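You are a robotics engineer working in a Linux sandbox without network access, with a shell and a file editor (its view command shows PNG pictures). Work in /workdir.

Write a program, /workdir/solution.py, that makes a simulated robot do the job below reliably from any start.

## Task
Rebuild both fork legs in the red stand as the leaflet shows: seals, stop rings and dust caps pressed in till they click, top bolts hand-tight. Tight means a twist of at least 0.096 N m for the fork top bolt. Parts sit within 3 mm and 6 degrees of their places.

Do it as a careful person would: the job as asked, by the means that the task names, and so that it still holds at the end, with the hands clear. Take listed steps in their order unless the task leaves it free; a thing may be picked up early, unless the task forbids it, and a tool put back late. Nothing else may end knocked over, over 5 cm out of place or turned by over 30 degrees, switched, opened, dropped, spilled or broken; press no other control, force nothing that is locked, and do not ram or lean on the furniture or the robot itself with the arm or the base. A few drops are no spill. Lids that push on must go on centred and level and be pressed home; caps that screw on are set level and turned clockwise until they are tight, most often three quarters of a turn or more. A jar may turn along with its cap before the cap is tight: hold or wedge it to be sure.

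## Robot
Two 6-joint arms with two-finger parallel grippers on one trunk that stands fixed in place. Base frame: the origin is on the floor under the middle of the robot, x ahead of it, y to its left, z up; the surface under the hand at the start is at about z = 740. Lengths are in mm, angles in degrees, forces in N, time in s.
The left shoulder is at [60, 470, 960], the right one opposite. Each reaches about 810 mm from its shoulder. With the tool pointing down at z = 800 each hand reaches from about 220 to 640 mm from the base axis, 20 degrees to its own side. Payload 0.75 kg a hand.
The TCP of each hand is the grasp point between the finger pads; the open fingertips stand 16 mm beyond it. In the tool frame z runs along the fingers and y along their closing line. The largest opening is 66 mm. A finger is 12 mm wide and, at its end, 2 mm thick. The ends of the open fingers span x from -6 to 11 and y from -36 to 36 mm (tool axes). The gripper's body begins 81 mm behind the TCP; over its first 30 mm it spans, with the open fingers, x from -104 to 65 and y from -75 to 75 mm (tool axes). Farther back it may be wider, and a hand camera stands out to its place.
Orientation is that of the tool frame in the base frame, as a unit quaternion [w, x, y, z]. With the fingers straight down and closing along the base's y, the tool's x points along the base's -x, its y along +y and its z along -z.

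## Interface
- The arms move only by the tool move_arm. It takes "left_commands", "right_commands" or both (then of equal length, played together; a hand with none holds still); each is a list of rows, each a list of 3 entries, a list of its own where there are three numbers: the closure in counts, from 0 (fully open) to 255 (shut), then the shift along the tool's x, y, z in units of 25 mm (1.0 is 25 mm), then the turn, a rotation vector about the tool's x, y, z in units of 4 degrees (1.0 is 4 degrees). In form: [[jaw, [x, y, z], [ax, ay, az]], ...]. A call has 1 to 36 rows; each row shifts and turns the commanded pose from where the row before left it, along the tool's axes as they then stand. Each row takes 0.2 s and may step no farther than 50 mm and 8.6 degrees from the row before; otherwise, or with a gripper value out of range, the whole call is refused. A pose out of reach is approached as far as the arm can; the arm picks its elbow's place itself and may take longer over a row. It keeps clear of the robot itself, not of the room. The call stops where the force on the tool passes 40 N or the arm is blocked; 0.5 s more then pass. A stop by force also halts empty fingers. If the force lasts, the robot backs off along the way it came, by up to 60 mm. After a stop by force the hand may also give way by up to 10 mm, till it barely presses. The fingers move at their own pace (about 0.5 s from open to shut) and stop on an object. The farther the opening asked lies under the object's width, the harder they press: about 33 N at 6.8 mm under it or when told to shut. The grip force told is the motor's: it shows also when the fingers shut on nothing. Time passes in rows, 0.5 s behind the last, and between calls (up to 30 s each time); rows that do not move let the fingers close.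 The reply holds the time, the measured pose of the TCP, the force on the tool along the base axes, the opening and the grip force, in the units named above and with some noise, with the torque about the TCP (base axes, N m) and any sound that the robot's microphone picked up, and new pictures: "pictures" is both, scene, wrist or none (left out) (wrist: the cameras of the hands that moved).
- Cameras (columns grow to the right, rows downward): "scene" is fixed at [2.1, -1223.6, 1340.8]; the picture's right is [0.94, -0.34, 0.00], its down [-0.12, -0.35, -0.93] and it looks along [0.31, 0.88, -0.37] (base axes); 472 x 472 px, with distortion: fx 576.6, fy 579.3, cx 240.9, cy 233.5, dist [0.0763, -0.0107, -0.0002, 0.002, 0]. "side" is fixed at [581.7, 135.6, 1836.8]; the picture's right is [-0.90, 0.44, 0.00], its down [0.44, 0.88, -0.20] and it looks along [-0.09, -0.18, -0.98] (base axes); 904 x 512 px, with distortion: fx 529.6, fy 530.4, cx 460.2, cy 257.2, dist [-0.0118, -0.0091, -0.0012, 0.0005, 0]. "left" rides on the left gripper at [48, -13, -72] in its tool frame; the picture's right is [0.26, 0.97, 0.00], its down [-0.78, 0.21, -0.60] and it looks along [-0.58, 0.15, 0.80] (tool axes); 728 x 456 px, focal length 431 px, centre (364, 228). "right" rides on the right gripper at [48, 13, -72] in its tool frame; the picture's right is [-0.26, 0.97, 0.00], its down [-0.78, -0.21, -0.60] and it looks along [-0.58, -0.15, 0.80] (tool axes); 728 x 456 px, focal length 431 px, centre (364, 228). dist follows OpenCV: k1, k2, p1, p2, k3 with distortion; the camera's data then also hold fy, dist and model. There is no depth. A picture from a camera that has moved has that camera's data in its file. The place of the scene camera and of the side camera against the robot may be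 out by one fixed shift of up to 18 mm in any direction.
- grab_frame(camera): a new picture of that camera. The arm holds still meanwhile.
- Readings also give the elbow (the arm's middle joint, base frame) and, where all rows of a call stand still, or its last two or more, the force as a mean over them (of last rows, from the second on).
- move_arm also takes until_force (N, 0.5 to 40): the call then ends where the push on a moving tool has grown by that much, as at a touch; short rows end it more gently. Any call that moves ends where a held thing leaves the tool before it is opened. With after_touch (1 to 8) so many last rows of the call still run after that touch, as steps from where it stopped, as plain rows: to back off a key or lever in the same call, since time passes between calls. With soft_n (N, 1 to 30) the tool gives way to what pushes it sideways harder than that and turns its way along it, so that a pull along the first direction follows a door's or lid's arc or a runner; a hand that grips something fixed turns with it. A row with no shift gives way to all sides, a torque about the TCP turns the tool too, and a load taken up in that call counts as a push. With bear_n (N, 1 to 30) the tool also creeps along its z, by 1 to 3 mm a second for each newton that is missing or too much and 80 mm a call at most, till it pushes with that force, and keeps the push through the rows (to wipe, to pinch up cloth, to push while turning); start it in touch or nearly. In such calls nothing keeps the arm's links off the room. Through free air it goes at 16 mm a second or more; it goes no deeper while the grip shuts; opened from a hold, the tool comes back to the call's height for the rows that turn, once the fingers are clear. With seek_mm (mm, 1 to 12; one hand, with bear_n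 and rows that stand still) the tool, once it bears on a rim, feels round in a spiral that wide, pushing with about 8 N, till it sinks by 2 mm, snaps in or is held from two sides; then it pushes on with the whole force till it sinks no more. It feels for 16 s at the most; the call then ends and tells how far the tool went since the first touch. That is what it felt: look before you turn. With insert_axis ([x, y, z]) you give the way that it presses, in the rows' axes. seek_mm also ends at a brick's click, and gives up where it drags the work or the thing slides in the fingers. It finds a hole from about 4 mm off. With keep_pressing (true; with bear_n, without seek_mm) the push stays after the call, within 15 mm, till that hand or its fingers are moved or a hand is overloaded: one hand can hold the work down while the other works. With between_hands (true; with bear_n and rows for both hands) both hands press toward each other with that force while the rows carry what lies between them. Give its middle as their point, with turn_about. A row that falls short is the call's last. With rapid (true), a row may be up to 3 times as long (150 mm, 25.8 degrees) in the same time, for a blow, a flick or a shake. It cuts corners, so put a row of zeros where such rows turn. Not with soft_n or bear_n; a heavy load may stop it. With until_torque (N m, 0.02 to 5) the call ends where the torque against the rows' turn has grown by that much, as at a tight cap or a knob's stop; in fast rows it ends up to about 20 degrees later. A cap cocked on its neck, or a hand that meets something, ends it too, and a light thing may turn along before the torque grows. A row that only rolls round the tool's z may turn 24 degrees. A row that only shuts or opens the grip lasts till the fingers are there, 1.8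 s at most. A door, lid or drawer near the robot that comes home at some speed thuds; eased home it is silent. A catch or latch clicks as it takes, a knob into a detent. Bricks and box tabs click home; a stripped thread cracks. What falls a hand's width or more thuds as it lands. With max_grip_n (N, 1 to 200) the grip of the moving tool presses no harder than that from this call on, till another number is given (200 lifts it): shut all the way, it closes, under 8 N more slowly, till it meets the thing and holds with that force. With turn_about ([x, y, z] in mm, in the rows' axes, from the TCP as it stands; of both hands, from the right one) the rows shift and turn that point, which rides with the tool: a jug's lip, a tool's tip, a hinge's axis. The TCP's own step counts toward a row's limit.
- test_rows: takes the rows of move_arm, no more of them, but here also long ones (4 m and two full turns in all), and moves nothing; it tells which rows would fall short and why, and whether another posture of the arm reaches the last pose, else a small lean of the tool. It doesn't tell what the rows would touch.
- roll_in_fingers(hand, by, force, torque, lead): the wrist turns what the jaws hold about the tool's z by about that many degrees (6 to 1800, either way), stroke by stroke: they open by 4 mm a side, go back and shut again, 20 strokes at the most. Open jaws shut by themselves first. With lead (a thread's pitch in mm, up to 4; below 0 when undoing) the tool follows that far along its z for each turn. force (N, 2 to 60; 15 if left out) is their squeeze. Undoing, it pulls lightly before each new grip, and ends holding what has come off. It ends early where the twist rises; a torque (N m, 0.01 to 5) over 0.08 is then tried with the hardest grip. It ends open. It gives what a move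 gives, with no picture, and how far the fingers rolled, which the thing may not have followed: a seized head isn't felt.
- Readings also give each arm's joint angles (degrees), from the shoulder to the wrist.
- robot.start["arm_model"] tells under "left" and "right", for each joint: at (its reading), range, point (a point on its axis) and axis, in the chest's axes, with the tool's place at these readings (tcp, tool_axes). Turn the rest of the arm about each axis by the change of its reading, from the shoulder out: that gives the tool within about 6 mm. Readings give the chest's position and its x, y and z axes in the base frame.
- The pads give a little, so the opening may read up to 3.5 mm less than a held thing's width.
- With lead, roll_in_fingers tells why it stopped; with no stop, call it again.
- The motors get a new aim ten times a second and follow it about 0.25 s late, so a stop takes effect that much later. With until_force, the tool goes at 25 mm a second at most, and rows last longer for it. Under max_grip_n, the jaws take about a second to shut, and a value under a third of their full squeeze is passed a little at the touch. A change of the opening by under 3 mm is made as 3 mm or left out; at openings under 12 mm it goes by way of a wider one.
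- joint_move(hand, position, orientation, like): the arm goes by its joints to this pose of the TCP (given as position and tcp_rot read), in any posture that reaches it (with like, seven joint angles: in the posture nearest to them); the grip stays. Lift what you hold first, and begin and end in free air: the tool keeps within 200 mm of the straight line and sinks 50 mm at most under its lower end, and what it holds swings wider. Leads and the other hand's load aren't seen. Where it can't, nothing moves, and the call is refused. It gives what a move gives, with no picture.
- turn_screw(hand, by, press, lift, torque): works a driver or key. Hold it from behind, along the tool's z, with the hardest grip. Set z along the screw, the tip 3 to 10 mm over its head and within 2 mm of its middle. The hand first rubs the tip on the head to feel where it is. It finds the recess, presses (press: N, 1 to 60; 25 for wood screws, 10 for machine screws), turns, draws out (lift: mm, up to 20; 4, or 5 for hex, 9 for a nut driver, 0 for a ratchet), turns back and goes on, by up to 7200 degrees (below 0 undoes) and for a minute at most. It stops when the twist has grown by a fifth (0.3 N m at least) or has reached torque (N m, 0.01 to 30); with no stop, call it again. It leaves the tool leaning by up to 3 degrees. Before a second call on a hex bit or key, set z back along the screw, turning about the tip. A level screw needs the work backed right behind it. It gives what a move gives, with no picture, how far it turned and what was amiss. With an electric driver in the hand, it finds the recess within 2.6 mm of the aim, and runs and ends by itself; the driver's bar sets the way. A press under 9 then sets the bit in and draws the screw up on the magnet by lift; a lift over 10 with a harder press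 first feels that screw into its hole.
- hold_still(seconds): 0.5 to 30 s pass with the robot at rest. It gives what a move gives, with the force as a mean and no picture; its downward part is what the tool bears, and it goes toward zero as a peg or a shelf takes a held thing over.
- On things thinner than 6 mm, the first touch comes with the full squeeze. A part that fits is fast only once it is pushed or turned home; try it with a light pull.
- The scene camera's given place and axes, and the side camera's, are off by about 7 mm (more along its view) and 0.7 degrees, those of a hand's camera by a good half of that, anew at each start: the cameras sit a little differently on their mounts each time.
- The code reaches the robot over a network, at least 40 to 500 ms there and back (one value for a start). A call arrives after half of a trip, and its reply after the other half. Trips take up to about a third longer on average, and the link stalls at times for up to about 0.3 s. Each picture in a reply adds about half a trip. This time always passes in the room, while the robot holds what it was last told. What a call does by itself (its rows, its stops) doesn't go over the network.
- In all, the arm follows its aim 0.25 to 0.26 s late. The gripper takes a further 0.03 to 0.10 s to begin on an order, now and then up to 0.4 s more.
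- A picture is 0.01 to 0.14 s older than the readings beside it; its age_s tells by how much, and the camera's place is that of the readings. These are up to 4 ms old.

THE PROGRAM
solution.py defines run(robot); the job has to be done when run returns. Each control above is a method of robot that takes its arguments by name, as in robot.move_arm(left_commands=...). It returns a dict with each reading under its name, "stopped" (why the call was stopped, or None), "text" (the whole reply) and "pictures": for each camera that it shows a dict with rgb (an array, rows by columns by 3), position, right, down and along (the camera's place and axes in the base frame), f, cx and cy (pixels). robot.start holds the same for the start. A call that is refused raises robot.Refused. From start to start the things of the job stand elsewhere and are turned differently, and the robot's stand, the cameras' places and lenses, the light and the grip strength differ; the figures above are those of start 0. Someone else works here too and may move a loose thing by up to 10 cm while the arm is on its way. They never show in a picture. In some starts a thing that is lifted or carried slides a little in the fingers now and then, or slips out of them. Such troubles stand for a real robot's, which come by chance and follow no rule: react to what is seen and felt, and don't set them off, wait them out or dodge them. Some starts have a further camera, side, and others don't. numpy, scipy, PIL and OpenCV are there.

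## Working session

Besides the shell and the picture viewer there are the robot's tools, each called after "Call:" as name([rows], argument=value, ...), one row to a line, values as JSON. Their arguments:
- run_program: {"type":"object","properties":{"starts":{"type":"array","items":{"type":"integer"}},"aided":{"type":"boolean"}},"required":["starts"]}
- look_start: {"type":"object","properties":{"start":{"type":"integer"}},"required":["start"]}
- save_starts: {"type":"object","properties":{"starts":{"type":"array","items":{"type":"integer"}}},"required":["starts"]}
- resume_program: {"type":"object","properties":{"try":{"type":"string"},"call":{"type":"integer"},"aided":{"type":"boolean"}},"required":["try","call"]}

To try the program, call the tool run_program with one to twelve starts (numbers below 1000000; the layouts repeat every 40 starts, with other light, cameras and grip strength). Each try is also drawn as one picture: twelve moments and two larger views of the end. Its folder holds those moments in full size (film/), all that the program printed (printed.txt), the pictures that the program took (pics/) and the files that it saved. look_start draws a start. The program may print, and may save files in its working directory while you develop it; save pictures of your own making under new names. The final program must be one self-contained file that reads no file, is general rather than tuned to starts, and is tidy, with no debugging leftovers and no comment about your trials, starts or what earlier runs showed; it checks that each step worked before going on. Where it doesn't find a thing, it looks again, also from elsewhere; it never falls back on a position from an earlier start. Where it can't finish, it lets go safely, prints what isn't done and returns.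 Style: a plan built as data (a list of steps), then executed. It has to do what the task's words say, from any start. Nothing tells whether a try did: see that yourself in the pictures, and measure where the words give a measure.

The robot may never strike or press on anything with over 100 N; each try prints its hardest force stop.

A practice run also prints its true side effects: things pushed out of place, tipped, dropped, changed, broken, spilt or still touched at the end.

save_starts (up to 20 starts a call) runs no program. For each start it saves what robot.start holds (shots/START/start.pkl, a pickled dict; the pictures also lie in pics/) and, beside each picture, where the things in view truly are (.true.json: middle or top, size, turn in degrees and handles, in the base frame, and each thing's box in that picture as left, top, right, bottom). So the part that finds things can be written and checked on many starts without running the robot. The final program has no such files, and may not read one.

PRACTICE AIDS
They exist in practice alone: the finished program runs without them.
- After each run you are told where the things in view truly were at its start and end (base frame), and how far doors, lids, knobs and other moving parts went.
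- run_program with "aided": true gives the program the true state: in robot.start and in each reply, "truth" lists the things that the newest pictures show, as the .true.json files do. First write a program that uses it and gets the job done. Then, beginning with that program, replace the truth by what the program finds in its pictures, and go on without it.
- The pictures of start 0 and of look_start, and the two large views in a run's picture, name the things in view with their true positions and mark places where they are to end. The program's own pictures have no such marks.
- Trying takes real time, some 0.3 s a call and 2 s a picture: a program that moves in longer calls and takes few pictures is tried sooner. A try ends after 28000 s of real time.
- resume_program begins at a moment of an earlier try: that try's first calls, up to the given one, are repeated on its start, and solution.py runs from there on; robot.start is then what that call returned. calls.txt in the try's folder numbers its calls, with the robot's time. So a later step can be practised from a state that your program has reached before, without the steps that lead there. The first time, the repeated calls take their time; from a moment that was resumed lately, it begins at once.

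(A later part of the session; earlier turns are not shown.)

```bash
cd /workdir; cat src/40_vision.py src/50_calibration.py
```

```text
# ---------------------------------------------------------------------------------------------------- pictures

NOMINAL_MOUNT = {
    hand: frame([48.3, -12.7 * s, -72.6], Rotation.from_matrix(
        [[0.256 * s, -0.7757, -0.5768], [0.9667, 0.2054 * s, 0.1529 * s], [0, -0.5967, 0.8024]]).as_matrix())
    for hand, s in SIDE.items()}
FINGER_HULL = ConvexHull(
    [[-1.3, -0.1, 15.8], [8.5, -0.1, 15.8], [8.5, 2.2, 15.8], [-1.3, 2.2, 15.8], [-17.8, 4.5, -30], [15.7, 3.5, -20],
     [15.7, 17.7, -20], [-15, 21, -30]] + [[x, y, z] for x, z in ((-27, -52), (24, -42), (28, -52)) for y in (4, 27)]
).equations
HAND_HULL = ConvexHull([[x, y, z] for x, w, z in ((-30, 75, -60), (30, 75, -60), (-115, 22, -95), (65, 30, -72),
                                                 (-115, 22, -120), (65, 30, -120), (-35, 35, -230), (35, 35, -230))
                        for y in (-w, w)]).equations


def crosses(hull, eye, points, margin):
    """Whether the line from the eye to each point passes through a convex body, grown by a margin."""
    start = hull[:, :3] @ eye + hull[:, 3] - margin
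    rate = (points - eye) @ hull[:, :3].T
    with np.errstate(divide="ignore", invalid="ignore"):
        t = -start / rate
    return np.where(rate < 0, t, 0).max(1, initial=0) < np.where(rate >= 0, t, 1).min(1, initial=1)


class View:
    """One picture of a hand camera, with the posture of both arms at that moment."""

    def __init__(self, arm, picture):
        self.arm, self.q, self.gap = arm, arm.q.copy(), arm.gap
        self.other_q, self.other_gap = arm.other.q.copy(), arm.other.gap
        self.rgb, self.focal = picture["rgb"], picture["f"]
        self.middle = np.array([picture["cx"], picture["cy"]], float) - 0.5
        self.image = packed(cv2.GaussianBlur(np.sqrt(self.rgb / np.float32(256)), (0, 0), 0.7), np.uint16)
        self.camera, self.mask, self.paints = arm.pose @ arm.mount, None, None

    @property
    def tool(self):
        return self.camera @ inverse(self.arm.mount)

    def move(self, by):
        """Corrects the camera's place, and that of its arm with it."""
        self.camera, self.arm.base = shifted(self.camera, by), self.arm.base + by

    def pixels(self, seen):
        """Pixels of points that are given in the camera's frame."""
        return self.middle + self.focal * seen[..., :2] / np.maximum(seen[..., 2:], 1.0)

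    def project(self, points):
        return self.pixels(carry(inverse(self.camera), points))

    def rays(self, pixels):
        flat = (np.atleast_2d(pixels) - self.middle) / self.focal
        return unit(np.c_[flat, np.ones(len(flat))] @ self.camera[:3, :3].T)

    def in_frame(self, points, border=5):
        seen = carry(inverse(self.camera), points)
        uv = self.pixels(seen)
        return (seen[:, 2] > 12) & np.all(uv > border, 1) & np.all(uv < np.array(self.rgb.shape[1::-1]) - border, 1)

    def shows(self, points, bodies=(), margin=0.8, border=5):
        """Which points are in the picture and hidden neither by a hand nor by one of the bodies (shape, pose)."""
        clear, eye = self.in_frame(points, border), self.camera[:3, 3]
        for tool, gap, own in ((self.tool, self.gap, True), (self.arm.other.pose_at(self.other_q), self.other_gap, False)):
            local, origin = carry(inverse(tool), points[clear]), carry(inverse(tool), eye)
            hidden = np.zeros(len(local), bool) if own else crosses(HAND_HULL, origin, local, 3)
            for mirror in ([1, 1, 1], [1, -1, 1]):
                hidden |= crosses(FINGER_HULL, origin * mirror - Y * gap / 2, local * mirror - Y * gap / 2, margin)
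            clear[clear] = ~hidden
        for shape, pose in bodies:
            clear[clear] = ~shape.hides(carry(inverse(pose), eye), carry(inverse(pose), points[clear]))
        return clear

    def open_mask(self):
        """White where the picture looks past both hands, else black."""
        if self.mask is None:
            rows, columns = self.rgb.shape[:2]
            pixels = np.stack(np.meshgrid(np.arange(3.5, columns, 8), np.arange(3.5, rows, 8)), -1)
            clear = self.shows(self.camera[:3, 3] + 600 * self.rays(pixels.reshape(-1, 2)), margin=2, border=0)
            self.mask = np.kron(clear.reshape(pixels.shape[:2]), np.full((8, 8), 255)).astype(np.uint8)
        return self.mask


def packed(image, whole_type):
    return np.rint(image * np.iinfo(whole_type).max).astype(whole_type)


def sample(image, pixels):
    """An image's values at some pixels; those of a packed image run from 0 to 1."""
    flat = np.asarray(pixels, np.float32).reshape(-1, 2)
    rows = max(1, -(-len(flat) // 4096))
    padded = np.resize(flat, (rows * 4096, 2)).reshape(rows, 4096, 2) if rows > 1 else flat[None]
    values = cv2.remap(image, padded, None, cv2.INTER_LINEAR, borderMode=cv2.BORDER_REPLICATE)
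    values = values / np.float32(np.iinfo(image.dtype).max if image.dtype.kind == "u" else 1)
    return values.reshape((-1,) + image.shape[2:])[:len(flat)].reshape(np.shape(pixels)[:-1] + image.shape[2:])


# ---------------------------------------------------------------------------------------------------- fitting edges

EDGE_STEP = 0.5
FAINT_EDGE = 0.3


class Edges:
    """Edge points of a model in one view. place(x) gives the model's frame in the camera's for parameters x.

    The outline of a dark coil is closed by taking the darkest colour over one pitch.
    """

    def __init__(self, view, points, tangents, place, pitch=0.0):
        self.view, self.points, self.tangents, self.place, self.pitch = view, points, tangents, place, pitch

    def measure(self, x, reach):
        """Normal shift of each point per parameter, and the edge strength along its normal."""
        view, pose = self.view, self.place(x)
        uv = view.pixels(carry(pose, self.points))
        step = 100 * (view.pixels(carry(pose, self.points + 0.01 * self.tangents)) - uv)
        along = unit(step)
        normal = along[:, ::-1] * [1, -1]
        nudged = np.array([self.place(x + 0.01 * e) for e in np.eye(len(x))])
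        rates = 100 * ((view.pixels(carry(nudged, self.points)) - uv) * normal).sum(-1).T
        offsets = np.arange(-reach - 1, reach + 1.1, EDGE_STEP)
        line = uv[:, None] + offsets[:, None] * normal[:, None]
        if self.pitch:
            step = step * self.pitch * np.abs(self.tangents[:, 2:])
            colours = np.min([sample(view.image, line + k * step[:, None]) for k in np.linspace(-0.55, 0.55, 12)], 0)
        else:
            colours = np.mean([sample(view.image, line + k * along[:, None]) for k in (-1.2, 0, 1.2)], 0)
        return rates, 16 * norm(colours[:, 4:] - colours[:, :-4])


def edge_peaks(strength):
    """Where along each normal the strength has a peak, in steps, and how trustworthy that peak is."""
    before, here, after = np.roll(strength, 1, 1), strength, np.roll(strength, -1, 1)
    peak = (here >= before) & (here > after) & (here > FAINT_EDGE)
    peak[:, [0, -1]] = False
    place = np.arange(strength.shape[1]) + 0.5 * (before - after) / np.minimum(before - 2 * here + after, -1e-6)
    return place, peak * here / (here + 1.0)


def search_edges(rates, trust, centre, spread, random):
    """The change of the parameters that lays most model points on edges, by a narrowing random search."""
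    picked = np.linspace(0, len(rates) - 1, min(len(rates), 300)).astype(int)
    rates, trust, middle = rates[picked].astype(np.float32), trust[picked].astype(np.float32), trust.shape[1] // 2
    rows = np.arange(len(rates)) * trust.shape[1]
    stiffness = (rates * spread).T @ (rates * spread) / len(rates)
    trials = np.vstack([np.zeros(len(spread)), centre + spread * random.normal(size=(3000, len(spread)))])
    width = np.sqrt(np.trace(stiffness))
    for keep in (60, 30, 12, 4, 1):
        width = max(width / 2.2, 0.8)
        steps = np.arange(-int(3 * width / EDGE_STEP), int(3 * width / EDGE_STEP) + 1)
        table = np.max([np.roll(trust, k, 1) * np.exp(-0.5 * (k * EDGE_STEP / width) ** 2) for k in steps], 0)
        table[:, [0, -1]] = 0
        index = np.clip(np.rint(trials.astype(np.float32) @ rates.T / EDGE_STEP).astype(int) + middle, 0, 2 * middle)
        score = table.ravel()[index + rows].mean(1) - 0.004 * (((trials - centre) / spread) ** 2).sum(1)
        best = trials[np.argsort(-score)[:keep]]
        scatter = np.linalg.cholesky(np.linalg.inv(stiffness * 4 / width ** 2 + 4 * np.eye(len(spread))))
        trials = np.vstack([best, np.repeat(best, 1200 // keep, 0)
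                            + spread * (random.normal(size=(1200 // keep * keep, len(spread))) @ scatter.T)])
    return best[0]


def fit_edges(model, spread, reaches=(12, 4, 2), start=None):
    """Fits parameters (0 give or take spread) so that the edges of model(x) meet those in the pictures.

    Gives the parameters, the share of model points that met an edge, and their number.
    """
    spread, random = np.asarray(spread, float), np.random.default_rng(0)
    x = np.zeros(len(spread)) if start is None else np.array(start, float)
    for reach in reaches:
        measured = [edges.measure(x, reach) for edges in model(x) if len(edges.points)]
        if sum(len(rates) for rates, _ in measured) < 12:
            return x, 0.0, 0
        rates = np.vstack([m[0] for m in measured])
        place, trust = edge_peaks(np.vstack([m[1] for m in measured]))
        place = (place - place.shape[1] // 2) * EDGE_STEP
        change = search_edges(rates, trust, -x, spread, random) if reach > 4 else np.zeros(len(x))
        for window in (min(reach / 2, 1.8), 1.0, 0.7, 0.7):
            apart = place - (rates @ change)[:, None]
            weight = trust / (1 + (apart / window) ** 2) ** 2
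            pick = (np.arange(len(rates)), weight.argmax(1))
            w = weight[pick] * min(1.0, 300 / len(rates)) ** 0.5 / 0.5
            change = np.linalg.solve((rates.T * w) @ rates + np.diag(spread ** -2.0),
                                     rates.T @ (w * place[pick]) - x / spread ** 2)
        x = x + change
    met = (trust[pick] > 0) & (np.abs(apart[pick]) < 1.0)
    return x, met.mean(), int(met.sum())


def nudge(x):
    return frame(x[:3], turn(x[3:6]))


def body_edges(view, shape, pose, others, place, stretch=np.eye(3)):
    """The edges of a body at a pose that the view shows, but for those right before the lens."""
    eye = carry(inverse(pose), view.camera[:3, 3])
    points, tangents = shape.edges(eye)
    points = points @ stretch
    clear = view.shows(carry(pose, points), others) & (norm(points - eye) > 50)
    return Edges(view, points[clear], tangents[clear], place, shape.pitch)


def fit_body(views, shape, pose, spread, pivot=None, others=(), reaches=(12, 4, 2), stretch=np.eye(3)):
    """Refines a body's pose. It may shift and turn by about spread along the axes of the pivot frame."""
    pivot = frame(pose[:3, 3]) if pivot is None else pivot
    local = inverse(pivot) @ pose

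    def model(x):
        for view in views:
            ahead = inverse(view.camera) @ pivot
            yield body_edges(view, shape, pivot @ nudge(x) @ local, others,
                             lambda y, ahead=ahead: ahead @ nudge(y) @ local, stretch)

    x, share, count = fit_edges(model, spread, reaches)
    return pivot @ nudge(x) @ local, share, count


def anchor(view, shape, pose, others=(), slack=1.3):
    """Corrects a view's place, by about slack, from a body whose pose is known. Tells whether that body was seen."""
    found, share, count = fit_body([view], shape, pose, [slack, slack, 0.9, 0.01, 0.01, 0.01], others=others,
                                   reaches=(12, 4, 2) if slack < 2 else (36, 12, 4, 2))
    seen = share > (0.4 if slack < 2 else 0.55) and count > 20
    if seen:
        view.move(pose[:3, 3] - found[:3, 3])
    return seen


def fit_together(views, known, shape, pose, spread, pivot, stretch=np.eye(3)):
    """Refines the places of all views and the pose of a body at once, against a known body (shape, pose)."""
    local, firsts = inverse(pivot) @ pose, [view.camera for view in views]

    def model(x):
        body = pivot @ nudge(x) @ local
        for k, view in enumerate(views):
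            def ahead(y, k=k):
                return inverse(shifted(firsts[k], y[6 + 3 * k:9 + 3 * k]))

            view.camera = inverse(ahead(x))
            yield body_edges(view, shape, body, [known], lambda y, ahead=ahead: ahead(y) @ pivot @ nudge(y) @ local, stretch)
            yield body_edges(view, *known, [(shape, body)], lambda y, ahead=ahead: ahead(y) @ known[1])

    x, _, _ = fit_edges(model, np.r_[spread, np.full(3 * len(views), 0.7)], (3, 2))
    for k, view in enumerate(views):
        view.camera = firsts[k]
        view.move(x[6 + 3 * k:9 + 3 * k])
    return pivot @ nudge(x) @ local
# ---------------------------------------------------------------------------------------------------- finding the kit

# Joint offsets, the shoulder's place against the kit, and the shift and turn of the camera's mount.
CALIBRATION_SPREAD = np.array([1.2] * 6 + [300, 300, 2] + [3] * 3 + [1] * 3)
KIT_BLOCKS = [((290.4, -379, TABLE), (599.6, 379, TRAY)), ((290.4, 378.8, 767.9), (599.6, 389.6, 767.9)),
              ((290.4, -389.6, 767.9), (599.6, -378.8, 767.9)), ((400.1, -99.8, 751.5), (529.9, 99.8, 760.8))]
LABEL = ((403.4, -35.4, 761.5), (414.8, 35.4, 761.5))
FINGER_LINES = (((-1.27, -0.07, 15.84), (-17.77, 4.56, -30)), ((-1.27, -0.07, 15.84), (8.49, -0.07, 15.84)),
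                ((8.49, 2.14, 15.84), (15.7, 17.74, -20)))
LEGS = [(SHAPES["leg"], frame(LEG[hand])) for hand in HANDS]
STAND = [(Shape((0, 761, 0), (24, 761, 0), (24, 925, 0), (0, 925, 0)), frame([465, y, 0])) for y in (-60, -20, 20, 60)]


def block_edges(low, high, eye, spacing):
    """The edges of a block's top, and those at its foot that face the eye."""
    corners = np.array([[low[0], low[1], 0], [high[0], low[1], 0], [high[0], high[1], 0], [low[0], high[1], 0]])
    pieces = []
    for a, b in zip(corners, np.roll(corners, -1, 0)):
        facing = np.cross(unit(b - a), Z) @ unit(eye - a - Z * low[2]) > 0.15 and high[2] > low[2]
        pieces += [line_points(a + Z * z, b + Z * z, spacing) for z in (high[2], low[2])[:1 + facing] if norm(b - a) > 11]
    return joined(pieces)


def kit_edges(view):
    """Edge points of the tray, the stand and what the tray keeps in its holders, as far as the view shows them."""
    eye = view.camera[:3, 3]
    points, tangents = joined([block_edges(*block, eye, 6) for block in KIT_BLOCKS] + [block_edges(*LABEL, eye, 3)])
    open_air = (np.abs(points[:, 1]) != 379) | (points[:, 2] > 760)
    pieces = [(points[open_air], tangents[open_air])]
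    bodies = [(home.shape, home.pose) for home in view.arm.room.homes if home.kind in ("washer", "tube")]
    for shape, pose in bodies + LEGS:
        if view.in_frame(carry(pose, shape.profile[:, 1:2] * Z), -60).any():
            points, tangents = shape.edges(carry(inverse(pose), eye))
            step = 1 + (shape is not SHAPES["leg"])
            pieces.append((carry(pose, points[::step]), tangents[::step] @ pose[:3, :3].T))
    points, tangents = joined(pieces)
    clear = view.shows(points, STAND + LEGS, 2) & (norm(points - eye) < 650)
    return points[clear], tangents[clear]


def finger_edges(view):
    pieces = [line_points((np.array(a) + Y * view.gap / 2) * mirror, (np.array(b) + Y * view.gap / 2) * mirror, 2.5)
              for a, b in FINGER_LINES for mirror in ([1, 1, 1], [1, -1, 1])]
    points, tangents = joined(pieces)
    clear = view.in_frame(carry(view.tool, points))
    return points[clear], tangents[clear]


def floor_picture(view, image, low, high, cell, height):
    """An image of the view laid out at a height over tray and table: the points, the values there and where it is seen."""
    grid = np.stack(np.meshgrid(np.arange(low[0], high[0], cell), np.arange(low[1], high[1], cell), indexing="ij"), -1)
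    points = np.dstack([grid, floor_at(grid) + height])
    pixels = view.project(points.reshape(-1, 3)).reshape(points.shape[:2] + (2,))
    ahead = (points - view.camera[:3, 3]) @ view.camera[:3, 2] > 20
    seen = ahead & (sample(np.pad(view.open_mask()[1:-1, 1:-1], 1), pixels) > 0.99)
    return points, sample(image, pixels), seen


def match_colours(view, slack):
    """Shifts and turns a view till the green tray, the red plate and the wood round them lie where they belong."""
    rgb = cv2.blur(view.rgb.astype(np.float32), (5, 5))
    redness = np.clip((rgb[..., 0] - rgb[..., 1]) / (rgb.sum(2) + 60), -0.05, 0.22)
    cell, low, high = 4.0, np.array([254, -440]), np.array([626, 440])
    margin = cell * int(slack / cell)
    camera, best = view.camera, (-np.inf, view.camera)
    for angle in np.arange(-6, 6.1, 1.5):
        view.camera = frame(camera[:3, 3], about(2, angle) @ camera[:3, :3])
        points, values, seen = floor_picture(view, redness, low - margin, high + margin, cell, 4)
        kit = points[int(margin / cell):-int(margin / cell), int(margin / cell):-int(margin / cell)]
        on_tray = (np.abs(kit[..., 0] - 445) < 155) & (np.abs(kit[..., 1]) < 390)
        on_plate = (np.abs(kit[..., 0] - 465) < 65) & (np.abs(kit[..., 1]) < 100)
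        expected = np.where(on_plate, 2.0, np.where(on_tray, -1.0, 1.0)).astype(np.float32)
        scores = cv2.matchTemplate(np.where(seen, values - 0.01, 0).astype(np.float32), expected, cv2.TM_CCORR)
        shift = np.array(np.unravel_index(scores.argmax(), scores.shape)) * cell - margin
        if scores.max() > best[0]:
            best = (scores.max(), shifted(view.camera, np.r_[-shift, 0]))
    view.camera = best[1]


def place_view(view, spread, reaches):
    """Corrects a view's camera pose by the kit's edges. Gives the share and the number of edge points met."""
    first = view.camera
    distance = np.median(norm(kit_edges(view)[0] - first[:3, 3]).tolist() or [300])
    pivot = first @ frame(distance * unit([0, -0.2, 1]))
    ahead = inverse(first) @ pivot

    def model(x):
        view.camera = pivot @ inverse(nudge(x)) @ inverse(ahead)
        yield Edges(view, *kit_edges(view), lambda y: ahead @ nudge(y) @ inverse(pivot))

    x, share, count = fit_edges(model, spread, reaches)
    view.camera = pivot @ inverse(nudge(x)) @ inverse(ahead)
    return share, count


class Calibration:
    """Learns from views of the kit where an arm stands and by how much its readings and its camera are off."""

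    def __init__(self, arm, kit):
        self.arm, self.trusted = arm, np.r_[np.zeros(6), -kit, np.zeros(6)]
        self.restart()

    def restart(self):
        """Drops all views and all corrections that have been made since the last full fit."""
        self.views, self.marks = [], []
        self.adopt(self.trusted)

    def mount(self, x):
        return NOMINAL_MOUNT[self.arm.hand] @ nudge(x[9:])

    def camera(self, x, view):
        return shifted(forward(view.q + x[:6])[0], SHOULDER[self.arm.hand] + x[6:9]) @ self.mount(x)

    def adopt(self, x):
        self.x, self.arm.offsets, self.arm.mount = x, x[:6], self.mount(x)
        self.arm.base = SHOULDER[self.arm.hand] + x[6:9]
        for view in self.views:
            view.camera = self.camera(x, view)

    def add(self, view, slack):
        """Takes in a view if the kit is found in it, within about slack of where it is expected."""
        first = view.camera
        for by_colour in (False, True)[slack > 20:]:
            view.camera = first
            if by_colour:
                match_colours(view, max(slack, 40))
            share, count = place_view(view, [4, 4, 6, 2, 2, 1.2], (28, 12, 4, 2))
            if share > 0.45 and count > 60:
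                break
        else:
            view.camera = first
            return False
        points = kit_edges(view)[0]
        points = points[np.linspace(0, len(points) - 1, 30).astype(int)]
        self.views.append(view)
        self.marks.append((points, view.project(points)))

        def misses(x):
            off = [v.pixels(carry(inverse(self.camera(x, v)), p)) - uv for v, (p, uv) in zip(self.views, self.marks)]
            return np.r_[np.ravel(off) / 2, x / CALIBRATION_SPREAD]

        self.adopt(least_squares(misses, self.x, loss="soft_l1", x_scale=CALIBRATION_SPREAD).x)
        return True

    def refine(self):
        """Fits all that is unknown to the edges of the kit and of the fingers in all views at once. Tells whether they agree."""
        def model(x):
            self.adopt(x)
            for view in self.views:
                yield Edges(view, *kit_edges(view), lambda y, view=view: inverse(self.camera(y, view)))
                yield Edges(view, *finger_edges(view), lambda y: inverse(self.mount(y)))

        x, share, _ = fit_edges(model, CALIBRATION_SPREAD, (4, 4, 3, 2), self.x)
        self.adopt(x)
        if share > 0.5:
            self.trusted = x
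        return share > 0.5
```

```bash
cd /workdir; cat src/55_looking.py src/60_parts.py src/65_grasps.py
```

```text
# ---------------------------------------------------------------------------------------------------- looking

PARKED = np.array([0.0, -25, 95, 0, 75, 0])
KIT_GUESS = np.array([60.0, -20, 0])
AIMING_PIXEL = np.array([0.0, -0.24, 1])
VIEW_AXES = leaning(*np.array(list(itertools.product(range(0, 360, 12), range(4, 100, 8), range(0, 360, 45)))).T)
# Near views that teach an arm its errors where it will work: (x, y, z) on its own side, distance, dip.
NEAR_VIEWS = (((465, 60, 950), 140, 45), ((330, 135, 760), 170, 50), ((465, 60, 950), 230, 60),
              ((540, 110, 760), 200, 45), ((465, 60, 950), 170, 20))


def past_the_legs(eyes, points):
    """For each eye and point, whether the line between them clears both legs."""
    way = eyes[:, None] - points
    clear = np.ones(way.shape[:2], bool)
    for leg in LEG.values():
        reach = np.clip((RIM - points[:, 2]) / np.maximum(way[..., 2], 1), 0, 1)
        t = np.clip(((leg - points)[:, :2] * way[..., :2]).sum(-1) / ((way[..., :2] ** 2).sum(-1) + 1), 0, reach)
        clear &= norm((points + t[..., None] * way - leg)[..., :2]) > 42
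    return clear


def open_floor(points):
    """Whether a part could lie at each point: on the table, neither in the stand nor under the leaflet."""
    x, y = points[..., 0], points[..., 1]
    return (x > 244) & ((np.abs(x - 455) > 60) | (np.abs(y) > 80)) & ((x < 632) | (y > -50) | (y < -700))


def floor_cells(low, high):
    """Places on the table where a part could lie, on a grid."""
    cells = np.stack(np.meshgrid(np.arange(low[0], high[0] + 1, 20), np.arange(low[1], high[1] + 1, 20), [755]), -1)
    cells = cells.reshape(-1, 3).astype(float)
    return cells[open_floor(cells) & ((np.abs(cells[:, 0] - 465) > 55) | (np.abs(cells[:, 1]) > 100))]


class Crew:
    """Both arms with their cameras."""

    def __init__(self, robot):
        self.robot, self.room = robot, Room()
        self.arms = {hand: Arm(robot, hand, self.room) for hand in HANDS}
        self.calibrations, self.outlook, self.surveyed = {}, {}, set()
        for hand, other in zip(HANDS, HANDS[::-1]):
            self.arms[hand].other = self.arms[other]
            self.calibrations[hand] = Calibration(self.arms[hand], KIT_GUESS)
        self.room.put_robot(-KIT_GUESS)
        for hand, arm in self.arms.items():
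            self.outlook[hand] = cv2.erode(View(arm, robot.start["pictures"][hand]).open_mask(), np.ones((61, 61)),
                                           borderValue=0)

    def look(self, *arms):
        reply = arms[0].send(pictures="wrist", **{arm.hand + "_commands": [[arm.jaw, [0] * 3, [0] * 3]] for arm in arms})
        return [View(arm, reply["pictures"][arm.hand]) for arm in arms]

    def unanchor(self, arm):
        """Forgets the corrections that held only for the place where the arm has worked last."""
        self.calibrations[arm.hand].restart()

    def park(self, arm):
        self.unanchor(arm)
        if np.abs(arm.q - PARKED).max() > 8:
            arm.travel(PARKED)

    def covers(self, arm, cameras, points):
        """For each camera pose and point, whether a part there would be seen whole and near enough."""
        seen = carry(inverse(cameras), points)
        pixels = [364, 228] + 431 * seen[..., :2] / np.maximum(seen[..., 2:], 1)
        steep = unit(cameras[:, None, :3, 3] - points)[..., 2] > 0.6
        return ((sample(self.outlook[arm.hand], pixels) > 0.5) & steep & (norm(seen) < 460)
                & past_the_legs(cameras[:, :3, 3], points))

    def vantages(self, arm, target, distances, dip, judge=None, room=20.0):
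        """A few postures, the best first, from which the arm's camera looks down on a target. judge(q, cameras) adds costs."""
        axes = VIEW_AXES @ arm.mount[:3, :3]
        sight, given = axes @ unit(AIMING_PIXEL), []
        for distance in distances:
            cameras = frame(target - distance * sight, axes)
            q = arm.joints_for(cameras @ inverse(arm.mount))
            cost = (0.3 * posture_cost(q) + ((np.degrees(np.arcsin(-sight[:, 2])) - dip) / 10) ** 2
                    + np.abs(q - arm.q).sum(1) / 400 + arm.dislike(q) + np.where(q[:, 2] < 48, np.inf, 0))
            ways = np.argsort(cost)[:min(400, np.isfinite(cost).sum())]
            if judge and len(ways):
                ways = ways[np.argsort(cost[ways] + judge(q[ways], cameras[ways]))]
            for some in np.array_split(ways, 8):
                for posture in q[some[arm.clearance(q[some]) > room]] if len(some) else ():
                    if len(given) < 3 and all(np.abs(posture - other).max() > 25 for other in given):
                        given.append(posture)
                        yield posture

    def face(self, arm, *arguments, **options):
        """Takes the empty hand to a vantage. Tells whether there is one."""
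        arm.jaw = 0
        return arm.travel_to_any(self.vantages(arm, *arguments, **options))

    def sameness(self, arm, q):
        """A cost for postures like those from which the arm has seen the kit already."""
        known = [view.q for view in self.calibrations[arm.hand].views] or [PARKED]
        return -np.minimum(np.abs(q[:, None] - np.array(known))[..., 3:].sum(-1).min(1) / 50, 2.5)

    def sweep(self, arm, cells, distance=320.0):
        """Gives one view after another till all the cells have been seen."""
        while len(cells) > 2:
            crowd = (norm(cells[:, None] - cells) < 110).sum(1)
            target = cells[crowd.argmax()]
            if self.face(arm, target, [distance], 72, lambda q, cameras: self.sameness(arm, q)
                         - 9 * self.covers(arm, cameras, cells).sum(1) / crowd.max(), room=35):
                view, = self.look(arm)
                yield view
                cells = cells[~self.covers(arm, view.camera[None], cells)[0]]
            cells = cells[norm(cells - target) > 45]

    def find_kit(self, arm):
        """Looks from high up till the kit is found, and tells the other arm, too, where it stands."""
        calibration = self.calibrations[arm.hand]
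        for x, y, dip in ((450, 60, 65), (400, 150, 60), (500, 0, 55), (400, -50, 55), (520, 180, 65)):
            if (self.face(arm, np.array([x, y * SIDE[arm.hand], 760]), [440], dip, room=55)
                    and calibration.add(self.look(arm)[0], 40 if self.surveyed else 160)):
                if arm.other.hand not in self.surveyed:
                    self.calibrations[arm.other.hand] = Calibration(arm.other, -calibration.x[6:9])
                self.room.put_robot(calibration.x[6:9])
                return
        raise Trouble("the %s hand's camera does not find the tray" % arm.hand)

    def survey(self, arm):
        """Looks over the arm's half of the table and learns the arm's errors on the way. Gives the views."""
        calibration, side, views = self.calibrations[arm.hand], SIDE[arm.hand], []
        self.park(arm.other)
        self.unanchor(arm)
        self.find_kit(arm)
        for view in self.sweep(arm, floor_cells((260, -40), (660, 500)) * [1, side, 1]):
            views.append(view)
            calibration.add(view, 15)
        for target, distance, dip in NEAR_VIEWS:
            if self.face(arm, np.multiply(target, [1, side, 1]), [distance], dip, lambda q, _: self.sameness(arm, q), 30):
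                calibration.add(self.look(arm)[0], 5)
        if len(calibration.views) < 5 or not calibration.refine():
            raise Trouble("the %s hand's views of the tray do not agree" % arm.hand)
        for view in views:
            view.camera = calibration.camera(calibration.x, view)
        self.surveyed.add(arm.hand)
        return views
# ---------------------------------------------------------------------------------------------------- finding parts

DARK, PALE, GOLD, BLUE = range(4)
TRAY_COLOUR, WOOD_COLOUR = np.array([0.865, 1.0, 0.985]), np.array([0.99, 0.9, 0.74])
# A part's main paint and, for parts of two paints, the other one with the height under which it shows.
COATS = {"washer": (GOLD,), "seal": (DARK,), "ring": (PALE,), "driver": (BLUE,), "tube": (PALE, GOLD, -111),
         "cap": (DARK,), "damper": (PALE,), "spring": (DARK,), "spacer": (PALE,), "bolt": (GOLD, PALE, -1.2)}
OUTLINES = dict(SHAPES, ring=Shape((16.2, -1.4, 0), (18.6, -1.4, 0), (18.6, 0.6, 0), (16.2, 0.6, 0)))
LYING_SLOPE = {"tube": 0, "damper": 2.7, "spring": 0, "spacer": 0, "bolt": -13, "driver": 3.9}
MAP_CELL = 1.5


def ramp(value, zero, one):
    return np.clip((value - zero) / (one - zero), 0, 1)


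def paints_of(view):
    """How dark, pale, golden and blue each pixel is. Tray and table give the light's colour and strength."""
    if view.paints is None:
        cells = floor_cells((260, -500), (610, 500))
        cells[:, 2] = floor_at(cells[:, :2])
        cells = cells[view.shows(cells, STAND + LEGS, 3)]
        rgb = cv2.GaussianBlur(view.rgb.astype(np.float32), (0, 0), 0.6)
        light = np.full(3, 140.0)
        if len(cells) > 8:
            light = np.median(sample(rgb, view.project(cells)) / np.where(cells[:, 2:] == TRAY, TRAY_COLOUR, WOOD_COLOUR), 0)
        r, g, b = cv2.split(rgb / light.astype(np.float32))
        value, warmth, green = (r + g + b) / 3, (r - b) / (r + b + 0.1), (g - r) / (g + r + 0.1)
        grey = ramp(np.abs(warmth + 0.01), 0.13, 0.08)
        view.paints = packed(np.dstack([
            ramp(value, 0.62, 0.5) * ramp(np.abs(warmth + 0.03), 0.16, 0.1),
            ramp(value, 0.5, 0.62) * grey * np.maximum(ramp(green, 0.055, 0.03), ramp(value, 1.3, 1.5)),
            np.maximum(ramp(warmth, 0.22, 0.3), ramp(g - b, 0.27, 0.37)) * ramp(green, -0.3, -0.22),
            ramp(warmth, -0.18, -0.28)]), np.uint8)
    return view.paints


def likeness(views, kind, pose, others=()):
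    """How well a part at this pose and the patches of its paints cover each other (0 to 1)."""
    shape, (paint, *lower) = OUTLINES[kind], COATS[kind]
    count = np.arange(900)
    around = np.sqrt(count * 0.7548777 % 1)[:, None] * (shape.radius + 4) * about(2, count * 137.50776)[:, :, 0]
    local = around + Z * (shape.bottom - 3 + (shape.length + 6) * (count * 0.5698403 % 1))[:, None]
    points, both, either = carry(pose, local), 0.0, 1e-6
    for view in views:
        clear = view.shows(points, others, 1.5)
        if clear.mean() > 0.08:
            eye = carry(inverse(pose), view.camera[:3, 3])
            heights = shape.hit(eye, local[clear] + 400 * unit(local[clear] - eye))
            seen, inside = sample(paints_of(view), view.project(points[clear])), np.isfinite(heights)
            right = np.where(heights < lower[1], seen[:, lower[0]], seen[:, paint]) if lower else seen[:, paint]
            weight = 1 / norm(eye)
            both += weight * right[inside].sum()
            either += weight * (inside.sum() + seen[~inside, paint].sum())
    return both / either


def attitudes(kind):
    """The poses in which a part can rest on a level floor at the origin."""
    shape, poses = SHAPES[kind], []
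    if shape.length < 70:
        poses.append(frame(-Z * shape.bottom))
        if not HANDLING[kind].either_end:
            poses.append(frame(Z * shape.top, about(0, 180)))
    if kind in LYING_SLOPE:
        step = np.clip(700 / shape.length, 4, 22.5)
        yaws = np.arange(0, 180 if HANDLING[kind].either_end else 360, step)
        poses += list(frame(Z * 0.9 * shape.radius, about(2, yaws) @ about(1, 90 - LYING_SLOPE[kind])))
    return poses


def footprint(kind, pose):
    """A pattern that answers to a part's main paint as seen from above, with none of that paint round it."""
    shape, (_, *lower) = OUTLINES[kind], COATS[kind]
    reach = np.abs(pose[:2, 2]) * shape.length / 2 + shape.radius + 6
    grid = np.stack(np.meshgrid(*[MAP_CELL * np.arange(-int(r / MAP_CELL), int(r / MAP_CELL) + 1) for r in reach], [-50],
                                indexing="ij"), -1)[:, :, 0]
    heights = shape.hit(carry(inverse(pose), Z * 1e4), carry(inverse(pose), grid.reshape(-1, 3))).reshape(grid.shape[:2])
    inside = (heights >= (lower[1] if lower else -np.inf)).astype(np.float32)
    around = cv2.dilate(inside, cv2.getStructuringElement(cv2.MORPH_ELLIPSE, (7, 7))) - inside
    return inside / (inside.sum() + 1e-6) - 0.8 * around / (around.sum() + 1e-6)


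def rough_places(views, kind, low, high):
    """Poses at which the pictures, laid onto the floor, show a patch like the part."""
    poses, total, count = attitudes(kind), 0.0, 0.05
    for view in views:
        points, values, seen = floor_picture(view, paints_of(view)[..., COATS[kind][0]], low, high, MAP_CELL,
                                             min(pose[2, 3] for pose in poses) + 2 * (kind == "bolt"))
        way = view.camera[:3, 3] - points
        weight = seen * ramp(unit(way)[..., 2], 0.3, 0.8) * (300 / np.maximum(norm(way), 200)) ** 2
        total, count = total + weight * values, count + weight
    scores = np.array([cv2.filter2D((total / count).astype(np.float32), -1, footprint(kind, pose)) for pose in poses])
    best = scores.max(0) * open_floor(points)
    peaks = np.argwhere((best == cv2.dilate(best, np.ones((15, 15)))) & (best > 0.2))
    for i, j in peaks[np.argsort(-best[tuple(peaks.T)])][:10]:
        window = np.s_[max(i - 6, 0):i + 7, max(j - 6, 0):j + 7]
        spots = points[window].reshape(-1, 3)[scores[(slice(None),) + window].reshape(len(poses), -1).argmax(1)]
        yield [shifted(pose, np.r_[spot[:2], floor_at(spot[:2])]) for pose, spot in zip(poses, spots)]


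def over_the_edge(kind, pose):
    """The pose itself and, near the tray's front or back edge, the poses of a part that hangs over it."""
    poses = [pose]
    for edge, side in ((TRAY_LOW[0], -1), (TRAY_HIGH[0], 1)):
        if abs(pose[0, 3] - edge) < SHAPES[kind].radius + 8 and SHAPES[kind].length < 70:
            middle = np.r_[pose[:2, 3], pose[2, 3] - floor_at(pose[:2, 3]) + TABLE + 5]
            poses += [frame(middle, about(1, side * tilt) @ pose[:3, :3]) for tilt in (16, 30)]
    return poses


def best_views(views, pose, others, count=3):
    """The nearest few views that show a place."""
    points = pose[:3, 3] + circle(14, 3, 8)
    worth = np.array([view.shows(points, others).mean() / norm(view.camera[:3, 3] - pose[:3, 3]) for view in views])
    return [views[k] for k in np.argsort(-worth)[:count] if worth[k] > 1 / 900]


def refit(views, kind, pose, others, shift=3.0, tilt=4.0, reaches=(12, 4, 2)):
    """Fits a resting part to the views. Gives the part and how sure it is (0 to 1)."""
    shape = SHAPES[kind]
    spin = 25 if kind == "bolt" else 0.01
    lean = np.full(2, tilt * min(1.0, 40 / shape.length))
    spread = np.r_[np.maximum(shift * norm(pose[:2, :3].T), 0.6 + tilt / 4), lean, spin]
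    pose, share, count = fit_body(views, shape, pose, spread, pivot=pose, others=others, reaches=reaches)
    return Part(kind, pose), (0.65 * likeness(views, kind, pose, others) + 0.35 * share) * (count > 15)


def taken(place, known):
    """Whether a known part lies at a place, as seen from above."""
    for part in known:
        along = np.clip((place - part.place) @ part.pose[:3, 2], part.shape.bottom, part.shape.top)
        if norm((carry(part.pose, Z * along) - place)[:2]) < part.shape.radius + 2:
            return True
    return False


def bodies_near(place, parts):
    return STAND + LEGS + [(part.shape, part.pose) for part in parts if norm(part.place - place) < 100 + part.shape.top]


def spot(views, kind, low, high, known):
    """The parts of a kind that the views may show between two corners, but for the known ones, each with its sureness."""
    found = []
    for poses in rough_places(views, kind, low, high):
        if taken(poses[0][:3, 3], known):
            continue
        others = bodies_near(poses[0][:3, 3], known)
        near = best_views(views, poses[0], others)
        poses = [variant for pose in poses for variant in over_the_edge(kind, pose)]
        alike = np.array([likeness(near, kind, pose, others) + 0.03 * (pose[2, 2] > 0.5) for pose in poses])
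        fits = [refit(near, kind, poses[k], others) for k in np.argsort(-alike)[:4] if alike[k] > max(0.3, alike.max() - 0.15)]
        found += sorted(fits, key=lambda fit: -fit[1] - 0.06 * (fit[0].pose[2, 2] > 0.5))[:1]
    return found
# ---------------------------------------------------------------------------------------------------- choosing grasps

@dataclass(frozen=True)
class Handling:
    """How a kind of part is held. Heights are those of the lowest fingertip corner along the part's own axis."""
    width: float
    heights: tuple
    ahead: float
    tilt: float
    gap: float = 0.0
    force: float = 200.0
    either_end: bool = False


HANDLING = {
    "washer": Handling(36, (-2.5, -0.8), 1, 40, force=15, either_end=True),
    "seal": Handling(37, (0,), 2, 45, gap=32),
    "ring": Handling(36, (-2.5, -0.6), 1, 40, force=12, either_end=True),
    "driver": Handling(35.4, (-14,), 6, 55),
    "tube": Handling(26, (-8, -25, 15, 45), 6, 62),
    "cap": Handling(45, (-3,), 3, 52, gap=41.5),
    "damper": Handling(20.6, (39.5,), 3.5, 60),
    "spring": Handling(18, (8, -10, 40), 5.5, 60, either_end=True),
    "spacer": Handling(20, (0, 5), 2, 52, either_end=True),
    "bolt": Handling(22.4, (3,), 1, 55),
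}
TILTS, ALL_TILTS = np.arange(34, 91, 4), np.arange(34, 147, 8)
THIN = ("washer", "ring")
UPSIDE_DOWN = frame(np.zeros(3), about(0, 180))
LOWEST_CORNER = {0: np.array([8.49, 0, 15.84]), 180: np.array([-1.27, 0, 15.84])}
FINGERS = len(finger_balls(0))
HOVER, ENTRY = 35.0, 80.0


def grasp(tilt, roll, height, ahead):
    """The tool's pose in a part's frame, with its lowest fingertip corner at that height, a little past the axis."""
    axes = leaning(0, tilt, roll)
    return frame(np.array([ahead, 0, height]) - axes @ LOWEST_CORNER[roll], axes)


def turned_about(pose, angles):
    """A pose turned about its own z by each of the angles."""
    return pose @ frame(np.zeros(3), about(2, np.asarray(angles, float)))


def drawn_back(pose, distance):
    """A tool pose drawn back along its fingers and, with the camera on top, a little upward."""
    return shifted(pose, distance * unit(0.4 * Z * (pose[..., 2, :1] > -0.1) - pose[..., :3, 2]))


def posture_cost(q):
    """Postures near a joint's end, with the elbow stretched or the wrist straight, are less exact."""
    room = joint_room(q)
    return np.where(room < 0, np.inf, 0.25 * np.maximum(12 - room, 0) + (np.maximum(75 - q[..., 2], 0) / 18) ** 2
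                    + (np.maximum(32 - q[..., 4], 0) / 10) ** 2)


def crowding_cost(clear, fingers, body):
    """Grows as the fingers and the rest of the arm come near to things, and is infinite under the given least room."""
    near, rest = clear[:, :FINGERS].min(1) - fingers, clear[:, FINGERS:].min(1) - body
    return np.where((near < 0) | (rest < 0), np.inf, np.maximum(3 - near, 0) ** 2 / 3 + np.maximum(10 - rest, 0) ** 2 / 30)


def pose_costs(arm, stages, gap, skip=(), fingers=1.0, body=3.0, given=0.0):
    """The cost of each of many ways, each given as a few tool poses that the arm has to pass."""
    joints = [arm.joints_for(poses) for poses in stages]
    cost = given + posture_cost(joints[0]) + arm.dislike(joints[0])
    for q in joints[1:]:
        cost = np.where((joint_room(q) < -2) | (np.abs(q - joints[0]).max(-1) > 60), np.inf, cost)
    crowding = np.zeros(cost.shape)
    for q in joints:
        open_ways = np.isfinite(cost + crowding)
        if open_ways.any():
            centres, radii = arm.balls(q[open_ways], gap, loaded=False)
            clear = arm.room.distance(centres, skip) - radii
            crowding[open_ways] = np.maximum(crowding[open_ways], crowding_cost(clear, fingers, body))
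    return cost + crowding


def grasps_of(kind, tilts=TILTS):
    """The ways to hold a kind of part, and how much each differs from the best way."""
    handling = HANDLING[kind]
    ways = list(itertools.product(tilts, (0, 180), handling.heights))
    camera_below = -1.0 if kind == "bolt" else 2.5
    return (np.array([grasp(tilt, roll, height, handling.ahead) for tilt, roll, height in ways]),
            np.array([((tilt - handling.tilt) / 14) ** 2 + camera_below * (roll == 0) + handling.heights.index(height)
                      for tilt, roll, height in ways]))


def release_gap(kind):
    return min(FULL_GAP, HANDLING[kind].width + 11)


def set_down_costs(arm, kind, grasps, pose):
    """What it costs, with each grasp, to hold a part at a pose, turned about its own axis as is best."""
    poses = turned_about(pose, np.arange(0, 360, 6))[None] @ grasps[:, None]
    skip = [(hand, kind) for hand in HANDS if kind in THIN]
    return pose_costs(arm, [poses, shifted(poses, Z * 25)], release_gap(kind), skip).min(1)


@dataclass
class Pick:
    cost: float
    grasp: np.ndarray
    gap: float


def plan_pick(arm, part, grasps, costs):
    """The best way for an arm to take a part, given what each grasp costs later on."""
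    handling, best = HANDLING[part.kind], Pick(np.inf, None, 0.0)
    usable = np.isfinite(costs)
    angles = np.arange(0, 360, 7.5)
    turns = turned_about(np.eye(4), angles)
    turn_cost = np.abs(angles % 60 - 30) / -12 + 2.5 if part.kind == "bolt" else np.zeros(len(angles))
    if handling.either_end:
        turns, turn_cost = np.vstack([turns, UPSIDE_DOWN @ turns]), np.tile(turn_cost, 2)
    held = turns[None] @ grasps[usable, None]
    poses = part.pose @ held
    given = costs[usable, None] + turn_cost + np.where(poses[..., 2, 2] > -0.2, np.inf, 0)
    if abs(part.pose[2, 2]) < 0.5:
        given = given + (np.degrees(np.arcsin(np.abs(poses[..., 2, 1]))) / 20) ** 2
    skip = [part] + [(hand, part.kind) for hand in HANDS if part.kind in THIN]
    for extra, spare, fingers, body in ((0.0, 16, 1.0, 3.0), (2.0, 9, 1.0, 3.0), (25.0, 7, -1.0, 0.0)):
        if usable.any() and best.cost > given.min() + extra + 1:
            gap = min(FULL_GAP, handling.width + spare)
            stages = [poses, shifted(poses, Z * 45)] + [drawn_back(poses, way) for way in (HOVER / 2, 1.3 * HOVER, ENTRY)]
            cost = pose_costs(arm, stages, gap, skip, -1.0 if part.kind in THIN else fingers, body, given + extra)
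            if cost.min() < best.cost:
                best = Pick(cost.min(), held[np.unravel_index(cost.argmin(), cost.shape)], gap)
    return best
```

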